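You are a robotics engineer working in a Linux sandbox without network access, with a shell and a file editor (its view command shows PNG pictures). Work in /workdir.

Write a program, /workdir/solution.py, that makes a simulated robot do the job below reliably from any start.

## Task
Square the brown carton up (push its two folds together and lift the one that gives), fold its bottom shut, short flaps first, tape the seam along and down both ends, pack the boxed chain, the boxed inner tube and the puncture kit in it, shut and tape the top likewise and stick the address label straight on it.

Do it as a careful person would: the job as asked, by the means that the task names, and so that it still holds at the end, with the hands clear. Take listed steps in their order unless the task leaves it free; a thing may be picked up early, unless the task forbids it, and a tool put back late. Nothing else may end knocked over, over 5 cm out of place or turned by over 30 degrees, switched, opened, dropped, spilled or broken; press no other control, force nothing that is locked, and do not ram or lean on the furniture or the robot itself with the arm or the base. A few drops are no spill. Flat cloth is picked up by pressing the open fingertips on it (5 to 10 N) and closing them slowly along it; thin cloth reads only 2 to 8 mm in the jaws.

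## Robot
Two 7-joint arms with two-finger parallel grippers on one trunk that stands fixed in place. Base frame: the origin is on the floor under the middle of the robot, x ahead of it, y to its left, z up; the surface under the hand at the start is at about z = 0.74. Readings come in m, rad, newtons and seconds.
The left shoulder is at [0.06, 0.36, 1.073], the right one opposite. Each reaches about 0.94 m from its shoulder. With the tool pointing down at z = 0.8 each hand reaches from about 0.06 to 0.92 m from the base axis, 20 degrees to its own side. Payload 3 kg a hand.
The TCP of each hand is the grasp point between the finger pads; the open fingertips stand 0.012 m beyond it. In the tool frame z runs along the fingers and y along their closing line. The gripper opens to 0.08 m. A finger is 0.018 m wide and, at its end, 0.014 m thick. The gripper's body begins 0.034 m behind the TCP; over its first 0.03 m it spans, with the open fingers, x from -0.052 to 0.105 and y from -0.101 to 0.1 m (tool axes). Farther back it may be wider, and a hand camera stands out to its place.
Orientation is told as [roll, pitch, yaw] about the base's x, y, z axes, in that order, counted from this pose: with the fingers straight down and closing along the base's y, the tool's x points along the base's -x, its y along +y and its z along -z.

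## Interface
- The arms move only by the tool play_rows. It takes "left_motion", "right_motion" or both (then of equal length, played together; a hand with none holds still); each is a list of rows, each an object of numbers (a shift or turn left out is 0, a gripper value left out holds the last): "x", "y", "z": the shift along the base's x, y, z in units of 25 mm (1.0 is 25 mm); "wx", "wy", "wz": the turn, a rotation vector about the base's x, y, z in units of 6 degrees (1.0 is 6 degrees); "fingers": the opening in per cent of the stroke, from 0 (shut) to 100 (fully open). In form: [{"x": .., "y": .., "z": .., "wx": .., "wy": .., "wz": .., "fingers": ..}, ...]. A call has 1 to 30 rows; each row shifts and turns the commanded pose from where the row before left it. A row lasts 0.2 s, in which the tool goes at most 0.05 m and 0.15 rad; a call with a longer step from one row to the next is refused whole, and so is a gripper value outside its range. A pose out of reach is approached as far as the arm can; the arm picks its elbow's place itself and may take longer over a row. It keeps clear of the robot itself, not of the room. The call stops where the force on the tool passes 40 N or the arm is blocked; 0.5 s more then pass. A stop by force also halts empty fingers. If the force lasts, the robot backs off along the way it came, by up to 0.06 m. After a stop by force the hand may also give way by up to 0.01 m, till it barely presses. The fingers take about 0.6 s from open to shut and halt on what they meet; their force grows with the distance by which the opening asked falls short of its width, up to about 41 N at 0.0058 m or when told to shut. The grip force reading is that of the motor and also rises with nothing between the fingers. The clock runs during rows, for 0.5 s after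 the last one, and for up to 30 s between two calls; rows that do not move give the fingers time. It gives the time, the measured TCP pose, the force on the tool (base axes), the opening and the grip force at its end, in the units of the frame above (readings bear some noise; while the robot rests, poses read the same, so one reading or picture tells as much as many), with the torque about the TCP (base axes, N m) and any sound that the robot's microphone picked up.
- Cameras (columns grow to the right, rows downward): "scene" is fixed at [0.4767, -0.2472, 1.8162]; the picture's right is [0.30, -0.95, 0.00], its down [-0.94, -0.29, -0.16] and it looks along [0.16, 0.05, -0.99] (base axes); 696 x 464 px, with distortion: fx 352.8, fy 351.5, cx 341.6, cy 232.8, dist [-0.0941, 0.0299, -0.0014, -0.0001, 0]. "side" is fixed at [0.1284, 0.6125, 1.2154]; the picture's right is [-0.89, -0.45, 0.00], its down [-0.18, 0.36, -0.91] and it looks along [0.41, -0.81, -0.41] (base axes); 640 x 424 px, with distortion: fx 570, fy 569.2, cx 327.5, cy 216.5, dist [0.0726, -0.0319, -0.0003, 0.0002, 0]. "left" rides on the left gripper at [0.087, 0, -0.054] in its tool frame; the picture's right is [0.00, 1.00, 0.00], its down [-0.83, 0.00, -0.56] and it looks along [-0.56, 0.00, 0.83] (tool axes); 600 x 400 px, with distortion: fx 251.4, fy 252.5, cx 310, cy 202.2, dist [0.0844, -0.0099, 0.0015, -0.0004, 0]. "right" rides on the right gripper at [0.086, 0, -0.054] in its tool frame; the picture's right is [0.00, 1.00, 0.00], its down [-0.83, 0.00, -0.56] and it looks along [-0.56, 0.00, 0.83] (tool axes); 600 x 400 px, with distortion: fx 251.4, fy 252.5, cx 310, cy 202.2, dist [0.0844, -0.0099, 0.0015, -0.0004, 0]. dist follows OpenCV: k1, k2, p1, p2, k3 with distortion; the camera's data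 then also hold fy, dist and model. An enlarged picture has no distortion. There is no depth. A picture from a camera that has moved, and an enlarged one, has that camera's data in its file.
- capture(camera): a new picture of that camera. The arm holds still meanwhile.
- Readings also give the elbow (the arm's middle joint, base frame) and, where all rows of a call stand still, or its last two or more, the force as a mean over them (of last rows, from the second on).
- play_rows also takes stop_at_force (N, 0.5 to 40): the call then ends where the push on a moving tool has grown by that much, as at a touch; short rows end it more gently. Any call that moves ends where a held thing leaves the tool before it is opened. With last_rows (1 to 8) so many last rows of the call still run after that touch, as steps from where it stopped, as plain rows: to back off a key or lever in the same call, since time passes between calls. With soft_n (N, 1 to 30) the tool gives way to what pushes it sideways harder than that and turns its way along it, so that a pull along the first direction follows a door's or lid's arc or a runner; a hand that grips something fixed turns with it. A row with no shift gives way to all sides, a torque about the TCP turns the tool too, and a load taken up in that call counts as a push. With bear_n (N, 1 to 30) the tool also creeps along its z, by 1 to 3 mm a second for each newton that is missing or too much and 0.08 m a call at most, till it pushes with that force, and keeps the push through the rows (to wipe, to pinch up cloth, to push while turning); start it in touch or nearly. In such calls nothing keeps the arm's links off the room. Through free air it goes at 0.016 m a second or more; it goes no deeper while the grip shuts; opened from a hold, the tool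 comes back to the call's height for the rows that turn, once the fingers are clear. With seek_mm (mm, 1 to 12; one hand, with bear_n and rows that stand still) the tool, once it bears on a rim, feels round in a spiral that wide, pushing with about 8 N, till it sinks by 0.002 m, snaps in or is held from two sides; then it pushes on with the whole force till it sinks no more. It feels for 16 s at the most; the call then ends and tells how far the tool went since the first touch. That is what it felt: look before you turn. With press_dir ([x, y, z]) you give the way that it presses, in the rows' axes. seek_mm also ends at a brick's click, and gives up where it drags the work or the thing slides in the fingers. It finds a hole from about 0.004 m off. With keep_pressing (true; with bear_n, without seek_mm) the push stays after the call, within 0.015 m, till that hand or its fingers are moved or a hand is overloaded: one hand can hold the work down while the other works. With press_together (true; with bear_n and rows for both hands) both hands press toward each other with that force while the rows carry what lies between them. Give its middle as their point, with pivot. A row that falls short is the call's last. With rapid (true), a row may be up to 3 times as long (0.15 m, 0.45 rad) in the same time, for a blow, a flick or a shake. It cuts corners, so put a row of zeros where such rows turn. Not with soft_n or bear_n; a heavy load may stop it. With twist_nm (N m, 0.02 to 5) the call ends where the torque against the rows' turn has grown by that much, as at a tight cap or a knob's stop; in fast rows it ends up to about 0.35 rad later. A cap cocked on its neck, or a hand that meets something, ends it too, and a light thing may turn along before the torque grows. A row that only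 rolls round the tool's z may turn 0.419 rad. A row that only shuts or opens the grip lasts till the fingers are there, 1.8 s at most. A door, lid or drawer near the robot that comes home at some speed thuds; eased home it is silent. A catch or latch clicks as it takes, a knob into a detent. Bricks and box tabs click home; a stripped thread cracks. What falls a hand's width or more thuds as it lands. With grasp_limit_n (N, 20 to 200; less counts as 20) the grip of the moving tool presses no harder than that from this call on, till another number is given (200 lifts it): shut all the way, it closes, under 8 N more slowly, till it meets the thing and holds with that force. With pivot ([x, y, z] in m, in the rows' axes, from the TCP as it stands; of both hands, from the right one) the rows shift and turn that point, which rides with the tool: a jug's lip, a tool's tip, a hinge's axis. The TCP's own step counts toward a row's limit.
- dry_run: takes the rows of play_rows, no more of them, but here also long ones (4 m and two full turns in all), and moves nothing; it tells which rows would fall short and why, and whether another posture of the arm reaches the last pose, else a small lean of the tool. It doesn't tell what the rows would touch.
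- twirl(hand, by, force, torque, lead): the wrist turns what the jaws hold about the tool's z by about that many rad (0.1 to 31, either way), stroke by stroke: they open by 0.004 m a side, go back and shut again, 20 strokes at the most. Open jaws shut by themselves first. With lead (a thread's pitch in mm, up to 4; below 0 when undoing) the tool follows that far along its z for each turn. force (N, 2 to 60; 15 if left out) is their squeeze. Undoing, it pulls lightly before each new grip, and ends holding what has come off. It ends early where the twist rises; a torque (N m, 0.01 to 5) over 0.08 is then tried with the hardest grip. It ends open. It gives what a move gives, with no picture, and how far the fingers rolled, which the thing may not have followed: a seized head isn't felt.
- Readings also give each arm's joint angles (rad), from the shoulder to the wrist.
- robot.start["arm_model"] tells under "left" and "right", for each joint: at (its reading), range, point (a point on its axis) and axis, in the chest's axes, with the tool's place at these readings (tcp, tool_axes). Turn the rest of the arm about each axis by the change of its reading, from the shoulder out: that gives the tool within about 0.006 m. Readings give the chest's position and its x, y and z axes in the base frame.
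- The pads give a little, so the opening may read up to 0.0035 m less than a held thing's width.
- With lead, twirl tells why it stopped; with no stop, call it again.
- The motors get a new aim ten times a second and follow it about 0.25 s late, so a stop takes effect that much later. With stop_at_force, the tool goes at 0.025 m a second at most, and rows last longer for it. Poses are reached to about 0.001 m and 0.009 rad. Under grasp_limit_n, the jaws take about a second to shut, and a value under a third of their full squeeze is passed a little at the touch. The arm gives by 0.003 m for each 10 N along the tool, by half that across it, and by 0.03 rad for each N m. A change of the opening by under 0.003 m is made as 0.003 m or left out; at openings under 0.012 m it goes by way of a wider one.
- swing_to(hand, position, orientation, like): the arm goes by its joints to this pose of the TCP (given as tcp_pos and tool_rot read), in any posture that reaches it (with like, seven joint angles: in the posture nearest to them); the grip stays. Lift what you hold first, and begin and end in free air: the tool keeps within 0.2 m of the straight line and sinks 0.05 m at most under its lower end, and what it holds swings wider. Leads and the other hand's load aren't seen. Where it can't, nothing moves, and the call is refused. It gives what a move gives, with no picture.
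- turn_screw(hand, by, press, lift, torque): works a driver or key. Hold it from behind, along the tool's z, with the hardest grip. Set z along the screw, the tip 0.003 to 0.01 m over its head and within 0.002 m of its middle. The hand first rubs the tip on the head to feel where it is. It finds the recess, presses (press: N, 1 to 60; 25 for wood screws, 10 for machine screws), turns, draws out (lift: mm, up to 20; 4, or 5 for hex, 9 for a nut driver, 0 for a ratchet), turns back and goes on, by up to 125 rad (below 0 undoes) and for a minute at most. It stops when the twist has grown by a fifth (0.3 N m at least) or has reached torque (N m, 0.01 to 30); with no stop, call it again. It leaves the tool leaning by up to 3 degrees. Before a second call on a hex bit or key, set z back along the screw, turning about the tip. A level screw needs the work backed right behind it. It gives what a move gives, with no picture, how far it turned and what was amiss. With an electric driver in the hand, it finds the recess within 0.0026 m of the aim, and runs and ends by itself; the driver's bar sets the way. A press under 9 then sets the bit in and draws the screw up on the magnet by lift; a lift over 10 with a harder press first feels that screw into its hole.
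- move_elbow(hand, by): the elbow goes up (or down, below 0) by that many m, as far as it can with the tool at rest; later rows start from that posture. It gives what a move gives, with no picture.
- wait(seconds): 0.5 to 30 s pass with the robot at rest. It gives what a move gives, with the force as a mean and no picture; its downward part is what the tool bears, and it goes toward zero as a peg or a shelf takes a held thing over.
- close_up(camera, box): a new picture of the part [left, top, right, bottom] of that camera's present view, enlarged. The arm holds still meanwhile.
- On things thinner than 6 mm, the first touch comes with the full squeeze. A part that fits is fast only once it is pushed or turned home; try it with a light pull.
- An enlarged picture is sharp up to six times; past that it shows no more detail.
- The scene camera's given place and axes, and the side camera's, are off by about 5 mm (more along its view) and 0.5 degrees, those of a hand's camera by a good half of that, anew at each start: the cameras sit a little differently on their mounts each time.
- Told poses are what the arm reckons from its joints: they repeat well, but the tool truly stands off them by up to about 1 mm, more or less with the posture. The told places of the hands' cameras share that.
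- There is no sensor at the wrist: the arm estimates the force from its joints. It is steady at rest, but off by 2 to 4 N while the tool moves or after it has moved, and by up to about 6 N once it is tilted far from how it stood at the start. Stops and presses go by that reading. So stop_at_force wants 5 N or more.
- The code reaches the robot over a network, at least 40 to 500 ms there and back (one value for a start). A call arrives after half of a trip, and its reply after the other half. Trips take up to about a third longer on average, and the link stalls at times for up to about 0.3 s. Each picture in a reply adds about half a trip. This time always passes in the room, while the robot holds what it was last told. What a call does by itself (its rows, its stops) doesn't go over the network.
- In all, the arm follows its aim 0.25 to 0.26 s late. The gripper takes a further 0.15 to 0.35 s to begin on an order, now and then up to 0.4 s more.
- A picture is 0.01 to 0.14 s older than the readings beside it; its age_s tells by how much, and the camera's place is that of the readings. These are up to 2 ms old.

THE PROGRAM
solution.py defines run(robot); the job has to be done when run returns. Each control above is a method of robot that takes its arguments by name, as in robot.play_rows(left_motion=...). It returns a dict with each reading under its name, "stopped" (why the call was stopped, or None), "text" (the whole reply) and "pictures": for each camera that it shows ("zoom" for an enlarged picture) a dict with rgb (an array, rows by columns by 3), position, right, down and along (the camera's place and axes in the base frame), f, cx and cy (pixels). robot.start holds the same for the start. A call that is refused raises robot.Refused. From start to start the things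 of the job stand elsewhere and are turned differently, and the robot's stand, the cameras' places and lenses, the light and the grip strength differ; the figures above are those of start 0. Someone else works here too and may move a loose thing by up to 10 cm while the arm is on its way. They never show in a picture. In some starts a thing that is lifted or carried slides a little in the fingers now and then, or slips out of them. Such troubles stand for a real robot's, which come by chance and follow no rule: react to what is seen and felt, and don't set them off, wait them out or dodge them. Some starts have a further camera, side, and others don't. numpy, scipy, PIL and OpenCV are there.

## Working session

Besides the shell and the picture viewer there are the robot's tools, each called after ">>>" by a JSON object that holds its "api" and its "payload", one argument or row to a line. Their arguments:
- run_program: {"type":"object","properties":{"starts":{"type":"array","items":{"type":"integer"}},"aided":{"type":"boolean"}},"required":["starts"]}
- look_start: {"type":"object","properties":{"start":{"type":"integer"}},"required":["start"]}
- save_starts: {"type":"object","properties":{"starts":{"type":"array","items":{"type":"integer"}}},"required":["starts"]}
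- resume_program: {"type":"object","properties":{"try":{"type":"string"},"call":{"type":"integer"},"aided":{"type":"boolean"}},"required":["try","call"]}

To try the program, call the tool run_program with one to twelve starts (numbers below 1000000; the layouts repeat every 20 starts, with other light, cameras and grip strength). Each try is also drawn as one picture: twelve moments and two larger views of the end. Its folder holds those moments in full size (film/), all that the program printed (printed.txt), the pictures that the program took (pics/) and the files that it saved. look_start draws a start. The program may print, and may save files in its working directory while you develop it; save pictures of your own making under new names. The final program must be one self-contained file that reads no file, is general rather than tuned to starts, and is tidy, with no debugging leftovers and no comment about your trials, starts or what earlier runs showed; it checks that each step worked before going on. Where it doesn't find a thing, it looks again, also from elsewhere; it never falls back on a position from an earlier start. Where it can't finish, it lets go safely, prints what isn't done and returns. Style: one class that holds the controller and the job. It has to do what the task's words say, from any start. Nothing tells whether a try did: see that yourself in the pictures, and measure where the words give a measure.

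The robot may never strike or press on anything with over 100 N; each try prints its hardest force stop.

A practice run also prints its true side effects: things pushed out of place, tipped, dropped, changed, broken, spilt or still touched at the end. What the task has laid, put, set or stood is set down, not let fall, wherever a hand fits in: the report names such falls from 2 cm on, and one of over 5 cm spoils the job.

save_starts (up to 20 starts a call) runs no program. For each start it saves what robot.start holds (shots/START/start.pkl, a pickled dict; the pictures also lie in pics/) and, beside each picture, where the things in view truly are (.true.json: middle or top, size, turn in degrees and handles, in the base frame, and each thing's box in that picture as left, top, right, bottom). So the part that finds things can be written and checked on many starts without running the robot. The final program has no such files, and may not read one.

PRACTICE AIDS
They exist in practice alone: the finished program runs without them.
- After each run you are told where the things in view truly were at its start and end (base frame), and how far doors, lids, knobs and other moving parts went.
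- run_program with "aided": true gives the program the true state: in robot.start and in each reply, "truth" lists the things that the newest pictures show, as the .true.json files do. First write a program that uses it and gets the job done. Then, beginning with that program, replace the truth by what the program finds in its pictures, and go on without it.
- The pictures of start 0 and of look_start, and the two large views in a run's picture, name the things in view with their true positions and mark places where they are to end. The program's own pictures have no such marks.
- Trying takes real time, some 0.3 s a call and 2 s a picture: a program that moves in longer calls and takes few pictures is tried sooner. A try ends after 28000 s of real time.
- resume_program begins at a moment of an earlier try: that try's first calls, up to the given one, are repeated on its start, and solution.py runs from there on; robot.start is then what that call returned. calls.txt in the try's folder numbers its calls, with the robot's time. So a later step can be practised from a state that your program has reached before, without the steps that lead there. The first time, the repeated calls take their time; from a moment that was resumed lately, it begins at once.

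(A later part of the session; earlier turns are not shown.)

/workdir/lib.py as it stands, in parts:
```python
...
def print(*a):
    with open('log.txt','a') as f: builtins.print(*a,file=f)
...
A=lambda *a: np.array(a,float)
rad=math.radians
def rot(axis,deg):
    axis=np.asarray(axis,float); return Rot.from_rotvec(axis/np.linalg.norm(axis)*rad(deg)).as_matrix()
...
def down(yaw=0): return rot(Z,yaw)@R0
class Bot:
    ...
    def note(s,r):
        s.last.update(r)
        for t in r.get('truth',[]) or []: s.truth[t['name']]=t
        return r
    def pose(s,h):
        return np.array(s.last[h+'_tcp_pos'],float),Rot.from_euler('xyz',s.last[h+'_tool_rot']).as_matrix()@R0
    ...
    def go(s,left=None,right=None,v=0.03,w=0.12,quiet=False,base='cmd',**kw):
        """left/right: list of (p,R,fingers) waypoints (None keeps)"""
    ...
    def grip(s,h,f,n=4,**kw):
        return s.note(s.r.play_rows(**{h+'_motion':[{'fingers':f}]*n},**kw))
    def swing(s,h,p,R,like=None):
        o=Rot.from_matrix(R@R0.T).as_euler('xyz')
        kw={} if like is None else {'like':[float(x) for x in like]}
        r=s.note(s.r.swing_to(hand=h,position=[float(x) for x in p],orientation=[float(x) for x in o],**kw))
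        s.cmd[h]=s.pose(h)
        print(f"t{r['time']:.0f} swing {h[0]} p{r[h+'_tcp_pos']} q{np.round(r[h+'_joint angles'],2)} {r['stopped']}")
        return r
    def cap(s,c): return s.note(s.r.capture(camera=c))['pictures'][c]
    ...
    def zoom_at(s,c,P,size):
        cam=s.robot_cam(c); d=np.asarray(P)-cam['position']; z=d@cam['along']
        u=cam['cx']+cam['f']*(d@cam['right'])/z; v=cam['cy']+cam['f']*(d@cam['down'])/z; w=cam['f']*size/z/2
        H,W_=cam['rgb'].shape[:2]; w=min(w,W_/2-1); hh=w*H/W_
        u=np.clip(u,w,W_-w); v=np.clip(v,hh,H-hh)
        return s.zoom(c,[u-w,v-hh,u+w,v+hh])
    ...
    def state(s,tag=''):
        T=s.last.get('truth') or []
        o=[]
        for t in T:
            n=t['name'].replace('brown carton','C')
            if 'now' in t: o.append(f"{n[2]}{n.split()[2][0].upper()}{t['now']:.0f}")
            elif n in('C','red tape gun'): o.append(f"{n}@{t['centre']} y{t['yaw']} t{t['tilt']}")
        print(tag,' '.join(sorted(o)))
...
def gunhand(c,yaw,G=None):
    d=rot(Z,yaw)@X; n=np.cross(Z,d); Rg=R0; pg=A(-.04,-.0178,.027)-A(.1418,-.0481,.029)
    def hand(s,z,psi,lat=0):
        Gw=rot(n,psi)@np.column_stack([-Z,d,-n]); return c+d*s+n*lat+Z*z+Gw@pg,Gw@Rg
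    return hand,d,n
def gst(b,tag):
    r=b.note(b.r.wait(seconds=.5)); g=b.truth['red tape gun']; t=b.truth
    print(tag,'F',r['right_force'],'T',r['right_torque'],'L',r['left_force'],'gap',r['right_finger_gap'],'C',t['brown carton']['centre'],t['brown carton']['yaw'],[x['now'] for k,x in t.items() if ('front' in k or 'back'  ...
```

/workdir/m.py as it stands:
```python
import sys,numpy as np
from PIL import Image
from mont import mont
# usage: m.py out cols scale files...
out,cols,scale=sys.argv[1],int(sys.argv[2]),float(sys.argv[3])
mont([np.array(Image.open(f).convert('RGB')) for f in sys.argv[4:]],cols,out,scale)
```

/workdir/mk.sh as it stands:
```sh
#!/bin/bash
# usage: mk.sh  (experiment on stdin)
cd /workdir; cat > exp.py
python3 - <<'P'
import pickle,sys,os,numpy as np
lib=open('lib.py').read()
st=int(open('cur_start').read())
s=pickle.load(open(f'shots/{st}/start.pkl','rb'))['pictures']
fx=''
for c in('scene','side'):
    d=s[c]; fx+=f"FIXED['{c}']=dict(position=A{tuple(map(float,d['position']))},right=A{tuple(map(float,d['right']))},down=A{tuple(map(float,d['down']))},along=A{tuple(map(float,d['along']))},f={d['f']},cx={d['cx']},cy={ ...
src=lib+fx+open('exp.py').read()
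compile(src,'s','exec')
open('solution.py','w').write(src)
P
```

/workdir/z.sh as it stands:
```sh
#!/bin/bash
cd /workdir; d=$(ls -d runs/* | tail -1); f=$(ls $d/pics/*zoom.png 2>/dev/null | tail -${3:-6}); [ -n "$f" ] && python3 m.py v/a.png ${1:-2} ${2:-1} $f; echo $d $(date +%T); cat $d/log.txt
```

>>> {"api": "resume_program", "payload": {
  "try": "035_start14",
  "call": 233,
  "aided": true
}}

```text
start 14: the program ran to its end; ended at 686 s after 42 calls; force stops 0; side effects: none; picture: runs/036_start14/film.png
truly, at the start (base frame, m): brown carton middle [0.569, -0.099, 0.742], turned -86.0 degrees; boxed chain middle [0.553, 0.209, 0.757], turned 4.0 degrees; brown carton inside top [0.53, -0.102, 0.819], turned -86.0 degrees; boxed inner tube middle [0.547, 0.289, 0.766], turned 4.0 degrees; puncture kit middle [0.56, 0.129, 0.756], turned 4.0 degrees; address label middle [0.744, -0.305, 0.815], turned -98.0 degrees; brown carton back wall middle [0.579, -0.249, 0.751], turned to 178.0 degrees (shut 90.0, open 0.0); brown carton back top flap middle [0.663, -0.244, 0.751], turned to 0.0 degrees (shut 90.0, open 0.0); brown carton right wall middle [0.581, -0.284, 0.744], turned to 2.0 degrees (shut 90.0, open 0.0); brown carton right top flap middle [0.661, -0.279, 0.744], turned to 0.0 degrees (shut 90.0, open 0.0); brown carton back bottom flap middle [0.495, -0.254, 0.751], turned to 0.0 degrees (shut 90.0, open 0.0); order tray middle [0.553, 0.209, 0.747], turned -86.0 degrees; brown carton right bottom flap middle [0.501, -0.289, 0.744], turned to -0.0 degrees (shut 90.0, open 0.0); label feeder middle [0.769, -0.309, 0.777], turned -98.0 degrees; brown carton front top flap middle [0.653, -0.094, 0.742], turned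 to 0.0 degrees (shut 90.0, open 0.0); brown carton left wall middle [0.567, -0.064, 0.749], turned to 2.0 degrees (shut 90.0, open 0.0)
truly, at the end (base frame, m): brown carton middle [0.607, 0.004, 0.787], turned -14.0 degrees; boxed chain middle [0.538, -0.055, 0.76], turned -103.0 degrees; boxed inner tube middle [0.595, -0.072, 0.766], turned -103.0 degrees; puncture kit middle [0.65, -0.078, 0.759], turned -101.0 degrees; address label middle [0.744, -0.305, 0.815], turned -98.0 degrees; brown carton right top flap middle [0.664, -0.091, 0.835], turned to 81.0 degrees (shut 90.0, open 0.0); brown carton left top flap middle [0.521, -0.053, 0.836], turned to 79.1 degrees (shut 90.0, open 0.0); brown carton right wall middle [0.701, -0.098, 0.787], turned to 87.5 degrees (shut 90.0, open 0.0); brown carton left wall middle [0.484, -0.046, 0.787], turned to 87.5 degrees (shut 90.0, open 0.0); brown carton right bottom flap middle [0.664, -0.091, 0.745], turned to 89.7 degrees (shut 90.0, open 0.0); brown carton left bottom flap middle [0.521, -0.053, 0.745], turned to 89.7 degrees (shut 90.0, open 0.0); brown carton back wall middle [0.578, -0.147, 0.787], turned to 92.5 degrees (shut 90.0, open 0.0); brown carton back top flap middle [0.569, -0.184, 0.84], turned to -79.5 degrees (shut 90.0, open 0.0); brown carton front top flap middle [0.616, 0.04, 0.841], turned to -78.0 degrees (shut 90.0, open 0.0); brown carton back bottom flap middle [0.587, -0.11, 0.742], turned to 90.0 degrees (shut 90.0, open 0.0); brown carton front bottom flap middle [0.598, -0.034, 0.742], turned to 90.0 degrees (shut 90.0, open 0.0)
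truly, parts that move: brown carton back wall turns from 90 (shut) to 0 (open) degrees: 178 at the start, 92.5 to 178 on the way, 92.5 at the end; brown carton back top flap turns from 90 (shut) to 0 (open) degrees: 0 at the start, -80 to 0 on the way, -79.5 at the end; brown carton right wall turns from 90 (shut) to 0 (open) degrees: 2 at the start, 2 to 87.5 on the way, 87.5 at the end; brown carton right top flap turns from 90 (shut) to 0 (open) degrees: 0 at the start, 0 to 135 on the way, 81 at the end; brown carton back bottom flap turns from 90 (shut) to 0 (open) degrees: 0 at the start, 0 to 90 on the way, 90 at the end; brown carton right bottom flap turns from 90 (shut) to 0 (open) degrees: -0 at the start, -0 to 90.6 on the way, 89.7 at the end; brown carton front top flap turns from 90 (shut) to 0 (open) degrees: 0 at the start, -78.5 to 0 on the way, -78 at the end; brown carton left wall turns from 90 (shut) to 0 (open) degrees: 2 at the start, 2 to 87.5 on the way, 87.5 at the end
```

```bash
cd /workdir && ./z.sh 3 .7 3 | sed 's/bB90 //;s/fB90 //;s/bW92 //;s/lB90 //;s/lW88 //;s/rW88//;s/rB90 //'
```

```text
runs/036_start14 07:40:16
 C@[0.607, 0.004, 0.787] y-14.0 t90 bT-80 fT-78 lT0 red tape gun@[0.546, -0.515, 0.769] y-94.0 t0
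t502 l p[ 0.5951 -0.0723  0.774 ] err[ 0.2 -0.1  1. ] 0.3d F[0.7, 1.2, -0.6] gap0.0004 q[ 0.39  0.96  0.44  1.44 -0.71  1.03 -0.69]
spread C@[0.607, 0.004, 0.787] y-14.0 t90 bT-80 fT-78 rT1 
    [('chain', [-0.057, 0.003, 0.76], -103.0, 0), (' tube', [-0.131, 0.339, 0.766], 4.0, 0), ('e kit', [0.058, 0.008, 0.759], -102.0, 0)]
t522 l p[0.5468 0.2891 0.988 ] err[-0.2  0.1  1. ] 0.1d F[-0.9, 0.7, -2.2] gap0.0443 q[-0.15  0.08  0.28  2.16  0.03  1.17  0.19]
t530 l p[ 0.5938 -0.072   0.7882] err[-0.1 -0.   0.2] 0.2d F[-0.5, 1.2, -1.7] gap0.0443 q[ 0.38  0.94  0.46  1.45 -0.71  1.05 -0.69]
tube C@[0.607, 0.004, 0.787] y-14.0 t90 bT-80 fT-78 lT0 rT1 
    [('chain', [-0.057, 0.003, 0.76], -103.0, 0), (' tube', [0.002, -0.0, 0.766], -104.0, 0), ('e kit', [0.058, 0.008, 0.759], -102.0, 0)]
t536 l p[ 0.4098 -0.0253  0.9813] err[0.2 0.7 0.3] 0.4d F[-0.7, 1.5, -0.5] gap0.0799 q[ 0.04  0.05  0.79  2.28 -0.05  0.83 -0.94]
t540 r p[ 0.7743 -0.117   0.9804] err[-0.1 -0.  -0.6] 0.1d F[-2.2, 0.9, 1.5] gap0.0799 q[ 0.05  0.81  0.44  1.15 -0.33  1.25 -0.85]
0 [0.3, 1.6, 0.6] [-0.4, 1.8, 0.5] C@[0.607, 0.004, 0.787] y-14.0 t90 bT-80 fT-78 lT0 rT1 
30 [-5.1, 4.0, 1.4] [5.1, -2.1, 0.5] C@[0.606, 0.004, 0.787] y-13.0 t90 bT-80 fT-78 lT28 rT27 
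t546 l p[ 0.4649 -0.04    0.8672] err[ 1.3 -0.5  4.5] 0.9d F[0.3, 2.3, 6.5] gap0.0799 q[ 0.14  0.45  0.63  2.14 -0.45  0.66 -0.73]
60 [0.3, 2.3, 6.5] [-2.6, -1.0, 7.3] C@[0.606, 0.004, 0.787] y-13.0 t90 bT-80 fT-78 lT55 rT55 
t548 l p[ 0.4728 -0.0421  0.8307] err[ 0.4 -0.4  4. ] 0.7d F[-0.1, -0.2, 6.5] gap0.0799 q[ 0.19  0.55  0.57  2.1  -0.52  0.61 -0.7 ]
120 [-0.1, -0.2, 6.5] [-1.0, 1.8, 7.2] C@[0.607, 0.004, 0.787] y-13.0 t90 fT-78 lT112 rT114 
135 [0.8, 0.1, 3.7] [-2.1, 1.4, 6.5] C@[0.607, 0.004, 0.787] y-13.0 t90 fT-78 lT129 rT133 
10 C@[0.607, 0.004, 0.787] y-13.0 t90 fT-78 lT129 rT134 
60 [0.1, 0.5, -0.6] [-1.6, 0.3, -0.8] C@[0.607, 0.004, 0.787] y-13.0 t90 bT-80 fT-78 lT78 rT80 
120 [0.4, 2.1, 3.2] [-3.5, 0.5, 5.6] C@[0.606, 0.004, 0.787] y-13.0 t90 fT-78 lT114 rT120 
135 [0.5, 0.1, 4.6] [-3.0, 1.3, 4.5] C@[0.606, 0.004, 0.787] y-13.0 t90 fT-78 lT130 rT135 
20 C@[0.606, 0.004, 0.787] y-13.0 t90 fT-78 lT131 rT134 
60 [0.1, 0.6, -0.1] [-2.1, 1.4, 0.7] C@[0.607, 0.004, 0.787] y-13.0 t90 bT-80 fT-78 lT79 rT81 
120 [0.1, 0.6, 2.9] [-1.4, 0.5, 5.4] C@[0.607, 0.004, 0.787] y-13.0 t90 fT-78 lT115 rT119 
135 [0.2, 0.7, 4.0] [-2.8, 1.1, 4.1] C@[0.607, 0.004, 0.787] y-13.0 t90 fT-78 lT131 rT134 
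30 C@[0.607, 0.004, 0.787] y-13.0 t90 fT-78 lT131 rT134 
60 [0.1, 1.9, -0.6] [-1.8, 0.1, 0.4] C@[0.607, 0.004, 0.787] y-13.0 t90 bT-80 fT-78 lT79 rT81 
120 [0.4, 0.5, 3.3] [-0.7, -0.5, 5.1] C@[0.607, 0.004, 0.787] y-13.0 t90 fT-78 lT116 rT118 
135 [0.1, 0.9, 4.2] [-2.6, 0.2, 3.9] C@[0.607, 0.004, 0.787] y-13.0 t90 fT-78 lT131 rT133 
30 C@[0.607, 0.004, 0.787] y-13.0 t90 fT-78 lT131 rT133 
60 [1.1, 0.9, 0.0] [-3.1, 2.7, -1.5] C@[0.607, 0.004, 0.787] y-14.0 t90 bT-80 fT-78 lT79 rT81 
120 [1.5, 1.6, 3.2] [-2.0, 0.2, 5.2] C@[0.607, 0.004, 0.787] y-14.0 t90 fT-78 lT116 rT118 
135 [1.2, 1.6, 4.1] [-3.2, 0.4, 5.4] C@[0.607, 0.004, 0.787] y-14.0 t90 fT-78 lT130 rT134 
60 [-0.5, 0.5, -0.8] [-2.0, -0.1, -0.5] C@[0.607, 0.004, 0.787] y-14.0 t90 bT-80 fT-78 lT79 rT81 
after C@[0.607, 0.004, 0.787] y-14.0 t90 bT-80 fT-78 lT79 rT81 
    [('chain', [-0.056, 0.003, 0.76], -103.0, 0), (' tube', [0.003, 0.0, 0.766], -103.0, 0), ('e kit', [0.058, 0.008, 0.759], -101.0, 0)]
```

```bash
cd /workdir
tail -1 runs/036_start14/calls.txt; ./mk.sh <<'E'
def run(robot):
    b=Bot(robot); b.state()
    c=A(.5925,-.0715,0); yaw=-13.5; F0=rot(Z,yaw); d,n=F0[:,0],F0[:,1]
    b.go(left=(b.pose('left')[0]+Z*.1,),right=(b.pose('right')[0]+Z*.1,),quiet=True)
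    def push(s,th,r,off=0):
        t=np.interp(th,[-40,0],[40,32]); inw=-s*n; hinge=c+s*n*.077+Z*.833
        e=Z*math.cos(rad(th))+inw*math.sin(rad(th)); m=-inw*math.cos(rad(th))+Z*math.sin(rad(th))
        R=rot(d,-s*t)@down(yaw-s*90)
        if th<=-t: return (hinge+e*.075+m*.002+R@A(.009+off,0,.003),R,100)
        sup=.009*(abs(m@R[:,0])+abs(m@R[:,2]))
        return (hinge+e*r+m*(.002+sup+off)-R@A(0,0,.003),R,100)
    def arc(ths,r,off=0):
        rr=b.go(left=[push(1,a,r,off) for a in ths],right=[push(-1,a,r,off) for a in ths],v=.012,quiet=True); b.state(f"{ths[-1]} {rr['left_force']} {rr['right_force']}"); return rr
    up=lambda w:(w[0]+Z*.1,)+w[1:]
    b.go(left=up(push(1,-80,0,.015)),right=up(push(-1,-80,0,.015)))
    arc([-85],0,.01); arc([-80,-65,-50,-40],0); arc([-25,-10,0],.055)
    for a in (8,16,24,35):
        r=arc([a],.055)
        if abs(r['left_force'][1])>18: b.zoom_at('scene',c+Z*.84,.4); return
    arc([45,60,75],.05); arc([85,92],.05); b.note(robot.wait(seconds=8)); b.zoom_at("side",c+Z*.85,.4); arc([75,60,45,30],.05,.005)
    b.zoom_at('side',c+Z*.85,.4)
E
```

```text
275 686.2 s wait
```

>>> {"api": "resume_program", "payload": {
  "try": "036_start14",
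  "call": 275,
  "aided": true
}}

```text
start 14: the program ran to its end; ended at 717 s after 15 calls; force stops 0; side effects: none; picture: runs/037_start14/film.png
truly, at the start (base frame, m): brown carton middle [0.569, -0.099, 0.742], turned -86.0 degrees; boxed chain middle [0.553, 0.209, 0.757], turned 4.0 degrees; brown carton inside top [0.53, -0.102, 0.819], turned -86.0 degrees; boxed inner tube middle [0.547, 0.289, 0.766], turned 4.0 degrees; puncture kit middle [0.56, 0.129, 0.756], turned 4.0 degrees; address label middle [0.744, -0.305, 0.815], turned -98.0 degrees; brown carton back wall middle [0.579, -0.249, 0.751], turned to 178.0 degrees (shut 90.0, open 0.0); brown carton back top flap middle [0.663, -0.244, 0.751], turned to 0.0 degrees (shut 90.0, open 0.0); brown carton right wall middle [0.581, -0.284, 0.744], turned to 2.0 degrees (shut 90.0, open 0.0); brown carton right top flap middle [0.661, -0.279, 0.744], turned to 0.0 degrees (shut 90.0, open 0.0); brown carton back bottom flap middle [0.495, -0.254, 0.751], turned to 0.0 degrees (shut 90.0, open 0.0); order tray middle [0.553, 0.209, 0.747], turned -86.0 degrees; brown carton right bottom flap middle [0.501, -0.289, 0.744], turned to -0.0 degrees (shut 90.0, open 0.0); label feeder middle [0.769, -0.309, 0.777], turned -98.0 degrees; brown carton front top flap middle [0.653, -0.094, 0.742], turned to 0.0 degrees (shut 90.0, open 0.0); brown carton left wall middle [0.567, -0.064, 0.749], turned to 2.0 degrees (shut 90.0, open 0.0)
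truly, at the end (base frame, m): brown carton middle [0.587, -0.088, 0.787], turned -14.0 degrees; boxed chain middle [0.517, -0.147, 0.76], turned -103.0 degrees; brown carton inside top [0.569, -0.163, 0.748], turned -14.0 degrees; boxed inner tube middle [0.575, -0.164, 0.766], turned -104.0 degrees; puncture kit middle [0.63, -0.17, 0.759], turned -102.0 degrees; address label middle [0.744, -0.305, 0.815], turned -98.0 degrees; brown carton front top flap middle [0.594, -0.058, 0.856], turned to -53.6 degrees (shut 90.0, open 0.0); brown carton left top flap middle [0.5, -0.145, 0.836], turned to 79.1 degrees (shut 90.0, open 0.0); brown carton right top flap middle [0.644, -0.183, 0.835], turned to 80.9 degrees (shut 90.0, open 0.0); brown carton back wall middle [0.557, -0.239, 0.787], turned to 92.5 degrees (shut 90.0, open 0.0); brown carton back top flap middle [0.548, -0.276, 0.84], turned to -79.6 degrees (shut 90.0, open 0.0); brown carton front bottom flap middle [0.578, -0.125, 0.742], turned to 90.0 degrees (shut 90.0, open 0.0); brown carton left wall middle [0.463, -0.137, 0.787], turned to 87.5 degrees (shut 90.0, open 0.0); brown carton right wall middle [0.681, -0.19, 0.787], turned to 87.5 degrees (shut 90.0, open 0.0); brown carton back bottom flap middle [0.566, -0.202, 0.742], turned to 90.0 degrees (shut 90.0, open 0.0); brown carton left bottom flap middle [0.501, -0.145, 0.745], turned to 89.7 degrees (shut 90.0, open 0.0)
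truly, parts that move: brown carton back wall turns from 90 (shut) to 0 (open) degrees: 178 at the start, 92.5 to 178 on the way, 92.5 at the end; brown carton back top flap turns from 90 (shut) to 0 (open) degrees: 0 at the start, -101.6 to 0 on the way, -79.6 at the end; brown carton right wall turns from 90 (shut) to 0 (open) degrees: 2 at the start, 2 to 87.5 on the way, 87.5 at the end; brown carton right top flap turns from 90 (shut) to 0 (open) degrees: 0 at the start, 0 to 135 on the way, 80.9 at the end; brown carton back bottom flap turns from 90 (shut) to 0 (open) degrees: 0 at the start, 0 to 90 on the way, 90 at the end; brown carton right bottom flap turns from 90 (shut) to 0 (open) degrees: -0 at the start, -0 to 89.8 on the way, 89.7 at the end; brown carton front top flap turns from 90 (shut) to 0 (open) degrees: 0 at the start, -78.4 to 0 on the way, -53.6 at the end; brown carton left wall turns from 90 (shut) to 0 (open) degrees: 2 at the start, 2 to 87.5 on the way, 87.5 at the end
```

```bash
cd /workdir && ./z.sh 3 .7 3 | sed 's/bB90 //;s/fB90 //;s/bW92 //;s/lB90 //;s/lW88 //;s/rW88//;s/rB90 //'
```

```text
runs/037_start14 08:10:06
 C@[0.607, 0.004, 0.787] y-14.0 t90 bT-80 fT-78 lT79 rT81 
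t690 l p[0.6317 0.0913 0.9272] err[ 0.1 -0.2  0.9] 0.3d F[-1.4, 2.5, 0.0] gap0.0799 q[-0.53  0.66  0.92  1.95  0.27  0.75 -1.75]
t690 r p[ 0.5541 -0.2345  0.9259] err[ 0.7  0.  -0.4] 0.4d F[-1.4, 1.0, 0.3] gap0.0799 q[-1.22  0.38  1.36  2.48  0.72  0.44 -1.9 ]
-85 [-0.1, 0.5, 0.2] [-2.3, -0.9, 0.7] C@[0.607, 0.005, 0.787] y-13.0 t90 bT-102 fT-78 lT79 rT81
-40 [-0.8, 2.0, -0.3] [-1.4, -1.5, -0.4] C@[0.61, 0.012, 0.791] y-14.0 t91 bT-80 fT-39 lT79 rT81 
0 [-0.9, 2.3, -1.7] [-1.1, -1.0, -1.0] C@[0.603, -0.02, 0.795] y-14.0 t93 bT-80 fT-34 lT79 rT81 
8 [-2.3, 2.6, -0.7] [-1.3, -1.7, -1.7] C@[0.6, -0.032, 0.792] y-14.0 t92 bT-80 fT-34 lT79 rT81 
16 [-2.1, 1.5, -0.3] [-2.1, -0.2, 0.5] C@[0.597, -0.04, 0.791] y-14.0 t91 bT-80 fT-33 lT79 rT81 
24 [-2.2, 1.3, -1.1] [-2.2, -2.5, -0.6] C@[0.595, -0.05, 0.789] y-14.0 t91 bT-80 fT-33 lT79 rT81 
35 [-0.7, 2.2, -1.5] [-2.6, -0.6, 0.6] C@[0.593, -0.059, 0.788] y-14.0 t90 bT-80 fT-31 lT79 rT81 
75 [-1.1, 3.1, 1.3] [-1.9, -0.9, 0.5] C@[0.591, -0.07, 0.788] y-14.0 t90 fT-33 lT79 rT81 
92 [-0.7, 5.3, 2.6] [-2.1, -0.8, 2.1] C@[0.587, -0.088, 0.787] y-14.0 t90 fT-46 lT89 rT89 
30 [-2.9, 0.5, -0.3] [-0.9, 0.3, 1.0] C@[0.587, -0.088, 0.787] y-14.0 t90 bT-80 fT-54 lT79 rT81 
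```

```bash
cd /workdir && sed -i 's/up=lambda w:(w\[0\]+Z\*.1,)+w\[1:\]/up=lambda w:(w[0]-w[1][:,2]*.05,)+w[1:]/; s/b.go(left=up(push(1,-80,0,.015)),right=up(push(-1,-80,0,.015)))/b.go(left=(up(push(1,-85,0,.008))[0]+Z*.06,push(1,-85,0)[1]),right=(up(push(-1,-85,0,.008))[0]+Z*.06,push(-1,-85,0)[1]),quiet=True); b.go(left=up(push(1,-85,0,.008)),right=up(push(-1,-85,0,.008)))/; s/arc(\[-85\],0,.01)/arc([-85],0,.008)/' exp.py && ./mk.sh < <(cat exp.py | tee e.tmp >/dev/null; cat e.tmp); tail -12 solution.py | head -4 | cut -c1-150
```

```text
def lookpose(cam,along,up):
    R=frame(along,up)@rot(Y,34.1); return np.asarray(cam)-R@A(.087,0,-.054),R
def gunhand(c,yaw,G=None):
    d=rot(Z,yaw)@X; n=np.cross(Z,d); Rg=R0; pg=A(-.04,-.0178,.027)-A(.1418,-.0481,.029)
```

```bash
cd /workdir && sed -n '/^def run/,$p' runs/037_start14/solution.py | sed 's/up=lambda w:(w\[0\]+Z\*.1,)+w\[1:\]/up=lambda w:(w[0]-w[1][:,2]*.05,)+w[1:]/; s/b.go(left=up(push(1,-80,0,.015)),right=up(push(-1,-80,0,.015)))/b.go(left=(up(push(1,-85,0,.008))[0]+Z*.06,push(1,-85,0)[1]),right=(up(push(-1,-85,0,.008))[0]+Z*.06,push(-1,-85,0)[1]),quiet=True); b.go(left=up(push(1,-85,0,.008)),right=up(push(-1,-85,0,.008)))/; s/arc(\[-85\],0,.01)/arc([-85],0,.008)/' > e.tmp && ./mk.sh < e.tmp; tail -9 solution.py | head -4 | cut -c1-120
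```

```text
        rr=b.go(left=[push(1,a,r,off) for a in ths],right=[push(-1,a,r,off) for a in ths],v=.012,quiet=True); b.state(f"
    up=lambda w:(w[0]-w[1][:,2]*.05,)+w[1:]
    b.go(left=(up(push(1,-85,0,.008))[0]+Z*.06,push(1,-85,0)[1]),right=(up(push(-1,-85,0,.008))[0]+Z*.06,push(-1,-85,0)[
    arc([-85],0,.008); arc([-80,-65,-50,-40],0); arc([-25,-10,0],.055)
```

>>> {"api": "resume_program", "payload": {
  "try": "036_start14",
  "call": 275,
  "aided": true
}}

```text
start 14: the program ran to its end; ended at 716 s after 16 calls; force stops 4, the hardest at 52 N; side effects: parcel back top is still touched; parcel front top is still touched; picture: runs/038_start14/film.png
truly, at the start (base frame, m): brown carton middle [0.569, -0.099, 0.742], turned -86.0 degrees; boxed chain middle [0.553, 0.209, 0.757], turned 4.0 degrees; brown carton inside top [0.53, -0.102, 0.819], turned -86.0 degrees; boxed inner tube middle [0.547, 0.289, 0.766], turned 4.0 degrees; puncture kit middle [0.56, 0.129, 0.756], turned 4.0 degrees; address label middle [0.744, -0.305, 0.815], turned -98.0 degrees; brown carton back wall middle [0.579, -0.249, 0.751], turned to 178.0 degrees (shut 90.0, open 0.0); brown carton back top flap middle [0.663, -0.244, 0.751], turned to 0.0 degrees (shut 90.0, open 0.0); brown carton right wall middle [0.581, -0.284, 0.744], turned to 2.0 degrees (shut 90.0, open 0.0); brown carton right top flap middle [0.661, -0.279, 0.744], turned to 0.0 degrees (shut 90.0, open 0.0); brown carton back bottom flap middle [0.495, -0.254, 0.751], turned to 0.0 degrees (shut 90.0, open 0.0); order tray middle [0.553, 0.209, 0.747], turned -86.0 degrees; brown carton right bottom flap middle [0.501, -0.289, 0.744], turned to -0.0 degrees (shut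 90.0, open 0.0); label feeder middle [0.769, -0.309, 0.777], turned -98.0 degrees; brown carton front top flap middle [0.653, -0.094, 0.742], turned to 0.0 degrees (shut 90.0, open 0.0); brown carton left wall middle [0.567, -0.064, 0.749], turned to 2.0 degrees (shut 90.0, open 0.0)
truly, at the end (base frame, m): brown carton middle [0.617, 0.003, 0.787], turned -13.0 degrees; boxed chain middle [0.545, -0.058, 0.76], turned -104.0 degrees; brown carton inside top [0.6, -0.071, 0.748], turned -13.0 degrees; boxed inner tube middle [0.603, -0.071, 0.766], turned -106.0 degrees; puncture kit middle [0.659, -0.075, 0.759], turned -103.0 degrees; address label middle [0.744, -0.305, 0.815], turned -98.0 degrees; brown carton back top flap middle [0.585, -0.134, 0.869], turned to 19.6 degrees (shut 90.0, open 0.0); brown carton front top flap middle [0.614, -0.009, 0.869], turned to 19.5 degrees (shut 90.0, open 0.0); brown carton back wall middle [0.583, -0.146, 0.787], turned to 90.1 degrees (shut 90.0, open 0.0); brown carton right top flap middle [0.672, -0.088, 0.835], turned to 81.5 degrees (shut 90.0, open 0.0); brown carton left top flap middle [0.528, -0.055, 0.835], turned to 81.4 degrees (shut 90.0, open 0.0); brown carton back bottom flap middle [0.591, -0.109, 0.742], turned to 90.0 degrees (shut 90.0, open 0.0); brown carton front bottom flap middle [0.609, -0.034, 0.742], turned to 90.0 degrees (shut 90.0, open 0.0); brown carton right wall middle [0.709, -0.097, 0.787], turned to 89.9 degrees (shut 90.0, open 0.0); brown carton left wall middle [0.491, -0.046, 0.787], turned to 89.9 degrees (shut 90.0, open 0.0); brown carton right bottom flap middle [0.672, -0.088, 0.745], turned to 89.7 degrees (shut 90.0, open 0.0)
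truly, parts that move: brown carton back wall turns from 90 (shut) to 0 (open) degrees: 178 at the start, 90 to 178 on the way, 90.1 at the end; brown carton back top flap turns from 90 (shut) to 0 (open) degrees: 0 at the start, -79.5 to 19.6 on the way, 19.6 at the end; brown carton right wall turns from 90 (shut) to 0 (open) degrees: 2 at the start, 2 to 90 on the way, 89.9 at the end; brown carton right top flap turns from 90 (shut) to 0 (open) degrees: 0 at the start, 0 to 81.9 on the way, 81.5 at the end; brown carton back bottom flap turns from 90 (shut) to 0 (open) degrees: 0 at the start, 0 to 90 on the way, 90 at the end; brown carton right bottom flap turns from 90 (shut) to 0 (open) degrees: -0 at the start, -0 to 89.7 on the way, 89.7 at the end; brown carton front top flap turns from 90 (shut) to 0 (open) degrees: 0 at the start, -78 to 19.5 on the way, 19.5 at the end; brown carton left wall turns from 90 (shut) to 0 (open) degrees: 2 at the start, 2 to 89.9 on the way, 89.9 at the end
```

```bash
cd /workdir && ./z.sh 3 .7 3 | sed 's/bB90 //;s/fB90 //;s/bW92 //;s/lB90 //;s/lW88 //;s/rW88//;s/rB90 //'
```

```text
runs/038_start14 08:11:54
 C@[0.607, 0.004, 0.787] y-14.0 t90 bT-80 fT-78 lT79 rT81 
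t692 l p[0.6377 0.1186 0.8623] err[-0.4  0.4 -0.3] 0.4d F[-0.9, 1.2, 0.5] gap0.0799 q[-0.51  0.77  0.83  1.94  0.24  0.68 -1.83]
t692 r p[ 0.5467 -0.2607  0.8623] err[-0.2  0.5 -0.3] 0.4d F[-1.9, -0.1, 1.2] gap0.0799 q[-1.07  0.53  1.13  2.48  0.7   0.33 -2.03]
-85 [-1.3, 0.5, -0.3] [-2.5, -0.3, 0.0] C@[0.607, 0.004, 0.787] y-14.0 t90 bT-80 fT-78 lT79 rT81
-40 [-1.2, 0.8, -1.2] [-1.7, -2.1, -1.9] C@[0.607, 0.003, 0.787] y-14.0 t90 bT-41 fT-41 lT79 rT81 
0 [-0.4, 5.2, -0.6] [-0.7, -3.5, 1.1] C@[0.608, 0.006, 0.787] y-13.0 t90 bT-4 fT1 lT79 rT81 
8 [0.4, 7.2, -1.5] [-4.2, -5.9, -0.5] C@[0.609, 0.004, 0.787] y-13.0 t90 bT6 fT5 lT79 rT81 
16 [0.4, 6.5, 0.2] [-4.9, -7.1, -1.0] C@[0.61, 0.002, 0.787] y-13.0 t90 bT15 bW91 fT12 lT80 lW89 rT82 rW89
t701 l p[0.6122 0.0028 0.8915] err[ 3.5  6.8 -0.2] 0.8d F[3.0, 15.5, -1.5] gap0.0799 q[-0.21  0.68  0.76  1.91  0.16  0.6  -1.52]
t701 r p[ 0.5754 -0.145   0.8907] err[-0.9 -6.  -1. ] 0.4d F[-8.5, -16.4, 1.0] gap0.0799 q[-0.58  0.42  0.93  2.35  0.56  0.3  -1.6 ]
24 [3.0, 15.5, -1.5] [-8.5, -16.4, 1.0] C@[0.611, 0.002, 0.787] y-13.0 t90 bT19 bW90 fT16 lT80 lW90 rT82 rW90
STOP stopped in row 1 (right hand): the force on the tool passed its limit at 40
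t702 l p[0.6149 0.0034 0.8922] err[ 8.8 18.2  3.7] 1.2d F[-1.6, 4.7, 1.7] gap0.0799 q[-0.2   0.68  0.75  1.9   0.15  0.61 -1.52]
t702 r p[ 0.5786 -0.1449  0.8912] err[ -0.3 -16.7   2.7] 0.5d F[-5.0, -6.4, 0.4] gap0.0799 q[-0.57  0.42  0.92  2.34  0.55  0.3  -1.59]
35 [-1.6, 4.7, 1.7] [-5.0, -6.4, 0.4] C@[0.614, 0.003, 0.787] y-13.0 t90 bT18 bW90 fT16 lT80 lW90 rT82 rW90
STOP stopped in row 3 (right hand): the force on the tool passed its limit at 52
t703 l p[0.6161 0.0031 0.8923] err[15.7 41.8 31. ] 1.0d F[-1.0, 5.4, 1.2] gap0.0799 q[-0.2   0.68  0.76  1.9   0.15  0.61 -1.52]
t703 r p[ 0.5804 -0.1455  0.8913] err[ -4.2 -41.2  30. ] 0.3d F[-3.4, -5.5, 4.5] gap0.0799 q[-0.57  0.43  0.92  2.34  0.55  0.3  -1.59]
75 [-1.0, 5.4, 1.2] [-3.4, -5.5, 4.5] C@[0.615, 0.003, 0.787] y-13.0 t90 bT18 bW90 fT16 lT80 lW90 rT81 rW90
STOP stopped in row 3 (right hand): the force on the tool passed its limit at 45
t705 l p[0.6178 0.0023 0.8927] err[18.7 46.5 44.4] 0.8d F[0.2, 4.3, 0.7] gap0.0799 q[-0.2   0.69  0.75  1.89  0.15  0.61 -1.52]
t705 r p[ 0.5822 -0.1451  0.8915] err[ -3.7 -46.3  43.2] 0.6d F[-3.6, -5.4, 5.0] gap0.0799 q[-0.57  0.43  0.92  2.33  0.54  0.31 -1.59]
92 [0.2, 4.3, 0.7] [-3.6, -5.4, 5.0] C@[0.617, 0.003, 0.787] y-13.0 t90 bT18 bW90 fT17 lT81 lW90 rT81 rW90
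STOP stopped in row 3 (right hand): the force on the tool passed its limit at 51
t715 l p[6.182e-01 2.000e-04 8.911e-01] err[9.3 3.4 2.7] 0.9d F[-1.7, 5.8, 5.1] gap0.0799 q[-0.2   0.69  0.75  1.88  0.14  0.61 -1.51]
t715 r p[ 0.5839 -0.1436  0.8906] err[ 7.8 -3.8  2.2] 0.4d F[-3.4, -6.1, 6.0] gap0.0799 q[-0.56  0.44  0.91  2.33  0.53  0.3  -1.58]
30 [-1.7, 5.8, 5.1] [-3.4, -6.1, 6.0] C@[0.617, 0.003, 0.787] y-13.0 t90 bT19 bW90 fT19 lT81 lW90 rT82 rW90
```

```bash
cd /workdir
./mk.sh <<'E'
def run(robot):
    b=Bot(robot); b.state()
    c=A(.5925,-.0715,0); yaw=-13.5; F0=rot(Z,yaw); d,n=F0[:,0],F0[:,1]; top=.835
    b.go(left=(b.pose('left')[0]+Z*.1,),right=(b.pose('right')[0]+Z*.1,),quiet=True)
    def push(s,th,r=.055,off=0):
        t=np.interp(th,[-40,0],[40,32]); inw=-s*n; hinge=c+s*n*.077+Z*.833
        e=Z*math.cos(rad(th))+inw*math.sin(rad(th)); m=-inw*math.cos(rad(th))+Z*math.sin(rad(th))
        R=rot(d,-s*t)@down(yaw-s*90)
        if th<=-t: return (hinge+e*.075+m*.002+R@A(.009+off,0,.003),R,100)
        sup=.009*(abs(m@R[:,0])+abs(m@R[:,2]))
        return (hinge+e*r+m*(.002+sup+off)-R@A(0,0,.003),R,100)
    S={'left':1,'right':-1}
    def arc(hs,ths,r=.055,off=0):
        rr=b.go(**{h:[push(S[h],a,r,off) for a in ths] for h in hs},v=.012,quiet=True); b.state(f"{ths[-1]} {rr['left_force']} {rr['right_force']}")
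        if rr['stopped']: raise SystemExit
    def under(s):
        p,R,f=push(s,-85,0,.008); return [(p-R[:,2]*.05+Z*.06,R,f),(p-R[:,2]*.05,R,f),(p,R,f)]
    Rh=rot(d,18)@down(yaw+90); hold=lambda z:(c-n*.05+Z*z-Rh@A(.009,0,.012),Rh,100)
    b.go(left=under(1)[0],right=hold(.92),quiet=True); b.go(left=under(1)[1:],right=[hold(.86),hold(.829)],v=.015); b.state('hold')
    arc(['left'],[-80,-65,-50,-40,-25,-10,0]); arc(['left'],[15,30,45,60]); b.zoom_at('side',c+Z*.85,.45)
    b.go(right=[hold(.90)]+under(-1),quiet=True); b.state('right under')
    arc(['right'],[-80,-65,-50,-40,-25,-10,0]); arc(['right'],[15,30,45,60])
    arc(S,[75,85,93],.05); b.note(robot.wait(seconds=8)); arc(S,[75,60,45,30],.05,.005)
    b.go(left=(b.pose('left')[0]+Z*.1+n*.03,),right=(b.pose('right')[0]+Z*.1-n*.03,),quiet=True); b.zoom_at('side',c+Z*.85,.45)
    c=(np.array(b.truth['brown carton back wall']['centre'])+b.truth['brown carton']['centre'])/2; c[2]=0; yaw=b.truth['brown carton']['yaw']; print(c,yaw)
    hand,d,n=gunhand(c,yaw)
    P=A(.546,-.515,.74)+rot(Z,-94)@A(-.04,-.0178,.027); R=down(-94)
    b.swing('right',P+Z*.2,R,like=[0,0,0,2.3,0,.8,1.4])
    Rl=rot(n,-30)@down(yaw); hold=lambda z:(c-d*.06+Z*z-Rl@A(.009,0,.012),Rl,80)
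    b.swing('left',*hold(top+.13)[:2],like=[.6,.3,0,2,-.4,.7,.6])
    b.go(left=hold(top+.05),right=(P+Z*.1,R,60),quiet=True); b.go(left=hold(top-.005),v=.008); b.state('held')
    b.go(right=(P,R,60),v=.015,quiet=True); b.grip('right',0,5); b.go(right=(P+Z*.25,R),v=.02,quiet=True)
    p,R2=hand(.15,top+.04,0)
    b.go(right=[(A(.65,-.35,1.08),Slerp([0,1],Rot.from_matrix([R,R2]))(.5).as_matrix()),(p,R2)])
    b.go(right=hand(.14,top-.05,0)); gst(b,'air')
    b.go(right=hand(.120,top-.05,0),v=.004,quiet=True); gst(b,'press')
    b.go(right=hand(.120,top-.003,0),v=.006,quiet=True); gst(b,'up')
    b.go(right=[hand(.112+.008*math.cos(a),top-.002+.009*math.sin(a),0) for a in np.radians([30,60,90])],v=.004,quiet=True); gst(b,'corner')
    b.go(right=hand(.0,top+.007,0),v=.008); gst(b,'mid')
    p,R=b.pose('left')
    Rl=rot(d,-40)@down(yaw-90); side=lambda lat,z:(c+n*lat+Z*z-Rl@A(.009,0,.012),Rl,100)
    b.go(left=(p+Z*.03-d*.02,),v=.01,quiet=True)
    b.go(left=[(p+Z*.06-d*.03+n*.17,),side(.17,top+.05),side(.06,top+.02)])
    b.go(left=side(.06,top-.003),v=.006); gst(b,'side')
    b.go(right=[hand(-.05,top+.008,-25),hand(-.108,top+.008,-58)],v=.012,w=.08); gst(b,'near')
    b.go(right=[hand(-.113,top+.011,-58),hand(-.124,top+.006,-58),hand(-.128,top-.004,-58),hand(-.125,top-.012,-58),hand(-.121,top-.014,-58)],v=.004,quiet=True); gst(b,'corner')
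    b.go(right=hand(-.121,top-.055,-58),v=.006); gst(b,'down'); b.zoom_at('side',c+Z*.85,.5)
    b.go(right=[hand(-.123-(psi+45)*.0003,top-.055,psi) for psi in(-45,-35,-25)],w=.06); gst(b,'tilt')
    b.go(right=hand(-.17,top-.055,-25),v=.006,quiet=True); gst(b,'away')
    b.go(right=[hand(-.17,top+.05,-25),hand(-.12,top+.08,-10,-.2)],quiet=True)
    b.go(left=[(b.pose('left')[0]+Z*.03,),(b.pose('left')[0]+Z*.15+n*.15,)],quiet=True);  gst(b,'off')
    b.go(right=[(P+Z*.3+X*.03,Slerp([0,1],Rot.from_matrix([b.pose('right')[1],down(-94)]))(.7).as_matrix()),(P+Z*.15,down(-94)),(P+Z*.015,)],quiet=True)
    b.go(right=(P-Z*.006,),v=.004,stop_at_force=6); b.grip('right',60); b.go(right=(P+Z*.2,),quiet=True)
    b.zoom_at('side',c+Z*.82,.35); b.cap('scene'); b.state()
E
```

```text
(no output)
```

>>> {"api": "resume_program", "payload": {
  "try": "036_start14",
  "call": 275,
  "aided": true
}}

```text
start 14: the program ran to its end; ended at 820 s after 56 calls; force stops 0; side effects: none; picture: runs/039_start14/film.png
truly, at the start (base frame, m): brown carton middle [0.569, -0.099, 0.742], turned -86.0 degrees; boxed chain middle [0.553, 0.209, 0.757], turned 4.0 degrees; brown carton inside top [0.53, -0.102, 0.819], turned -86.0 degrees; boxed inner tube middle [0.547, 0.289, 0.766], turned 4.0 degrees; puncture kit middle [0.56, 0.129, 0.756], turned 4.0 degrees; address label middle [0.744, -0.305, 0.815], turned -98.0 degrees; brown carton back wall middle [0.579, -0.249, 0.751], turned to 178.0 degrees (shut 90.0, open 0.0); brown carton back top flap middle [0.663, -0.244, 0.751], turned to 0.0 degrees (shut 90.0, open 0.0); brown carton right wall middle [0.581, -0.284, 0.744], turned to 2.0 degrees (shut 90.0, open 0.0); brown carton right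 top flap middle [0.661, -0.279, 0.744], turned to 0.0 degrees (shut 90.0, open 0.0); brown carton back bottom flap middle [0.495, -0.254, 0.751], turned to 0.0 degrees (shut 90.0, open 0.0); order tray middle [0.553, 0.209, 0.747], turned -86.0 degrees; brown carton right bottom flap middle [0.501, -0.289, 0.744], turned to -0.0 degrees (shut 90.0, open 0.0); label feeder middle [0.769, -0.309, 0.777], turned -98.0 degrees; brown carton front top flap middle [0.653, -0.094, 0.742], turned to 0.0 degrees (shut 90.0, open 0.0); brown carton left wall middle [0.567, -0.064, 0.749], turned to 2.0 degrees (shut 90.0, open 0.0)
truly, at the end (base frame, m): brown carton middle [0.607, -0.004, 0.787], turned -13.0 degrees; boxed chain middle [0.537, -0.064, 0.76], turned -103.0 degrees; boxed inner tube middle [0.595, -0.079, 0.766], turned -104.0 degrees; puncture kit middle [0.65, -0.083, 0.759], turned -102.0 degrees; address label middle [0.744, -0.305, 0.815], turned -98.0 degrees; red tape gun middle [0.547, -0.513, 0.769], turned -94.0 degrees; brown carton front top flap middle [0.599, -0.041, 0.833], turned to 90.3 degrees (shut 90.0, open 0.0); brown carton left top flap middle [0.521, -0.061, 0.829], turned to 90.0 degrees (shut 90.0, open 0.0); brown carton right top flap middle [0.664, -0.096, 0.829], turned to 90.0 degrees (shut 90.0, open 0.0); order tray middle [0.553, 0.209, 0.747], turned -86.0 degrees; brown carton back top flap middle [0.585, -0.117, 0.833], turned to 90.2 degrees (shut 90.0, open 0.0); brown carton front bottom flap middle [0.599, -0.041, 0.742], turned to 90.0 degrees (shut 90.0, open 0.0); brown carton left wall middle [0.483, -0.054, 0.787], turned to 88.4 degrees (shut 90.0, open 0.0); brown carton right wall middle [0.701, -0.104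, 0.787], turned to 88.4 degrees (shut 90.0, open 0.0); brown carton left bottom flap middle [0.521, -0.061, 0.745], turned to 89.7 degrees (shut 90.0, open 0.0); folded orange t-shirt middle [0.81, 0.307, 0.771], turned -89.0 degrees
truly, parts that move: brown carton back wall turns from 90 (shut) to 0 (open) degrees: 178 at the start, 91.6 to 178 on the way, 91.6 at the end; brown carton back top flap turns from 90 (shut) to 0 (open) degrees: 0 at the start, -79.5 to 90.3 on the way, 90.2 at the end; brown carton right wall turns from 90 (shut) to 0 (open) degrees: 2 at the start, 2 to 88.4 on the way, 88.4 at the end; brown carton right top flap turns from 90 (shut) to 0 (open) degrees: 0 at the start, 0 to 93.2 on the way, 90 at the end; brown carton back bottom flap turns from 90 (shut) to 0 (open) degrees: 0 at the start, 0 to 90 on the way, 90 at the end; brown carton right bottom flap turns from 90 (shut) to 0 (open) degrees: -0 at the start, -0 to 89.7 on the way, 89.7 at the end; brown carton front top flap turns from 90 (shut) to 0 (open) degrees: 0 at the start, -78 to 90.3 on the way, 90.3 at the end; brown carton left wall turns from 90 (shut) to 0 (open) degrees: 2 at the start, 2 to 88.4 on the way, 88.4 at the end
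```

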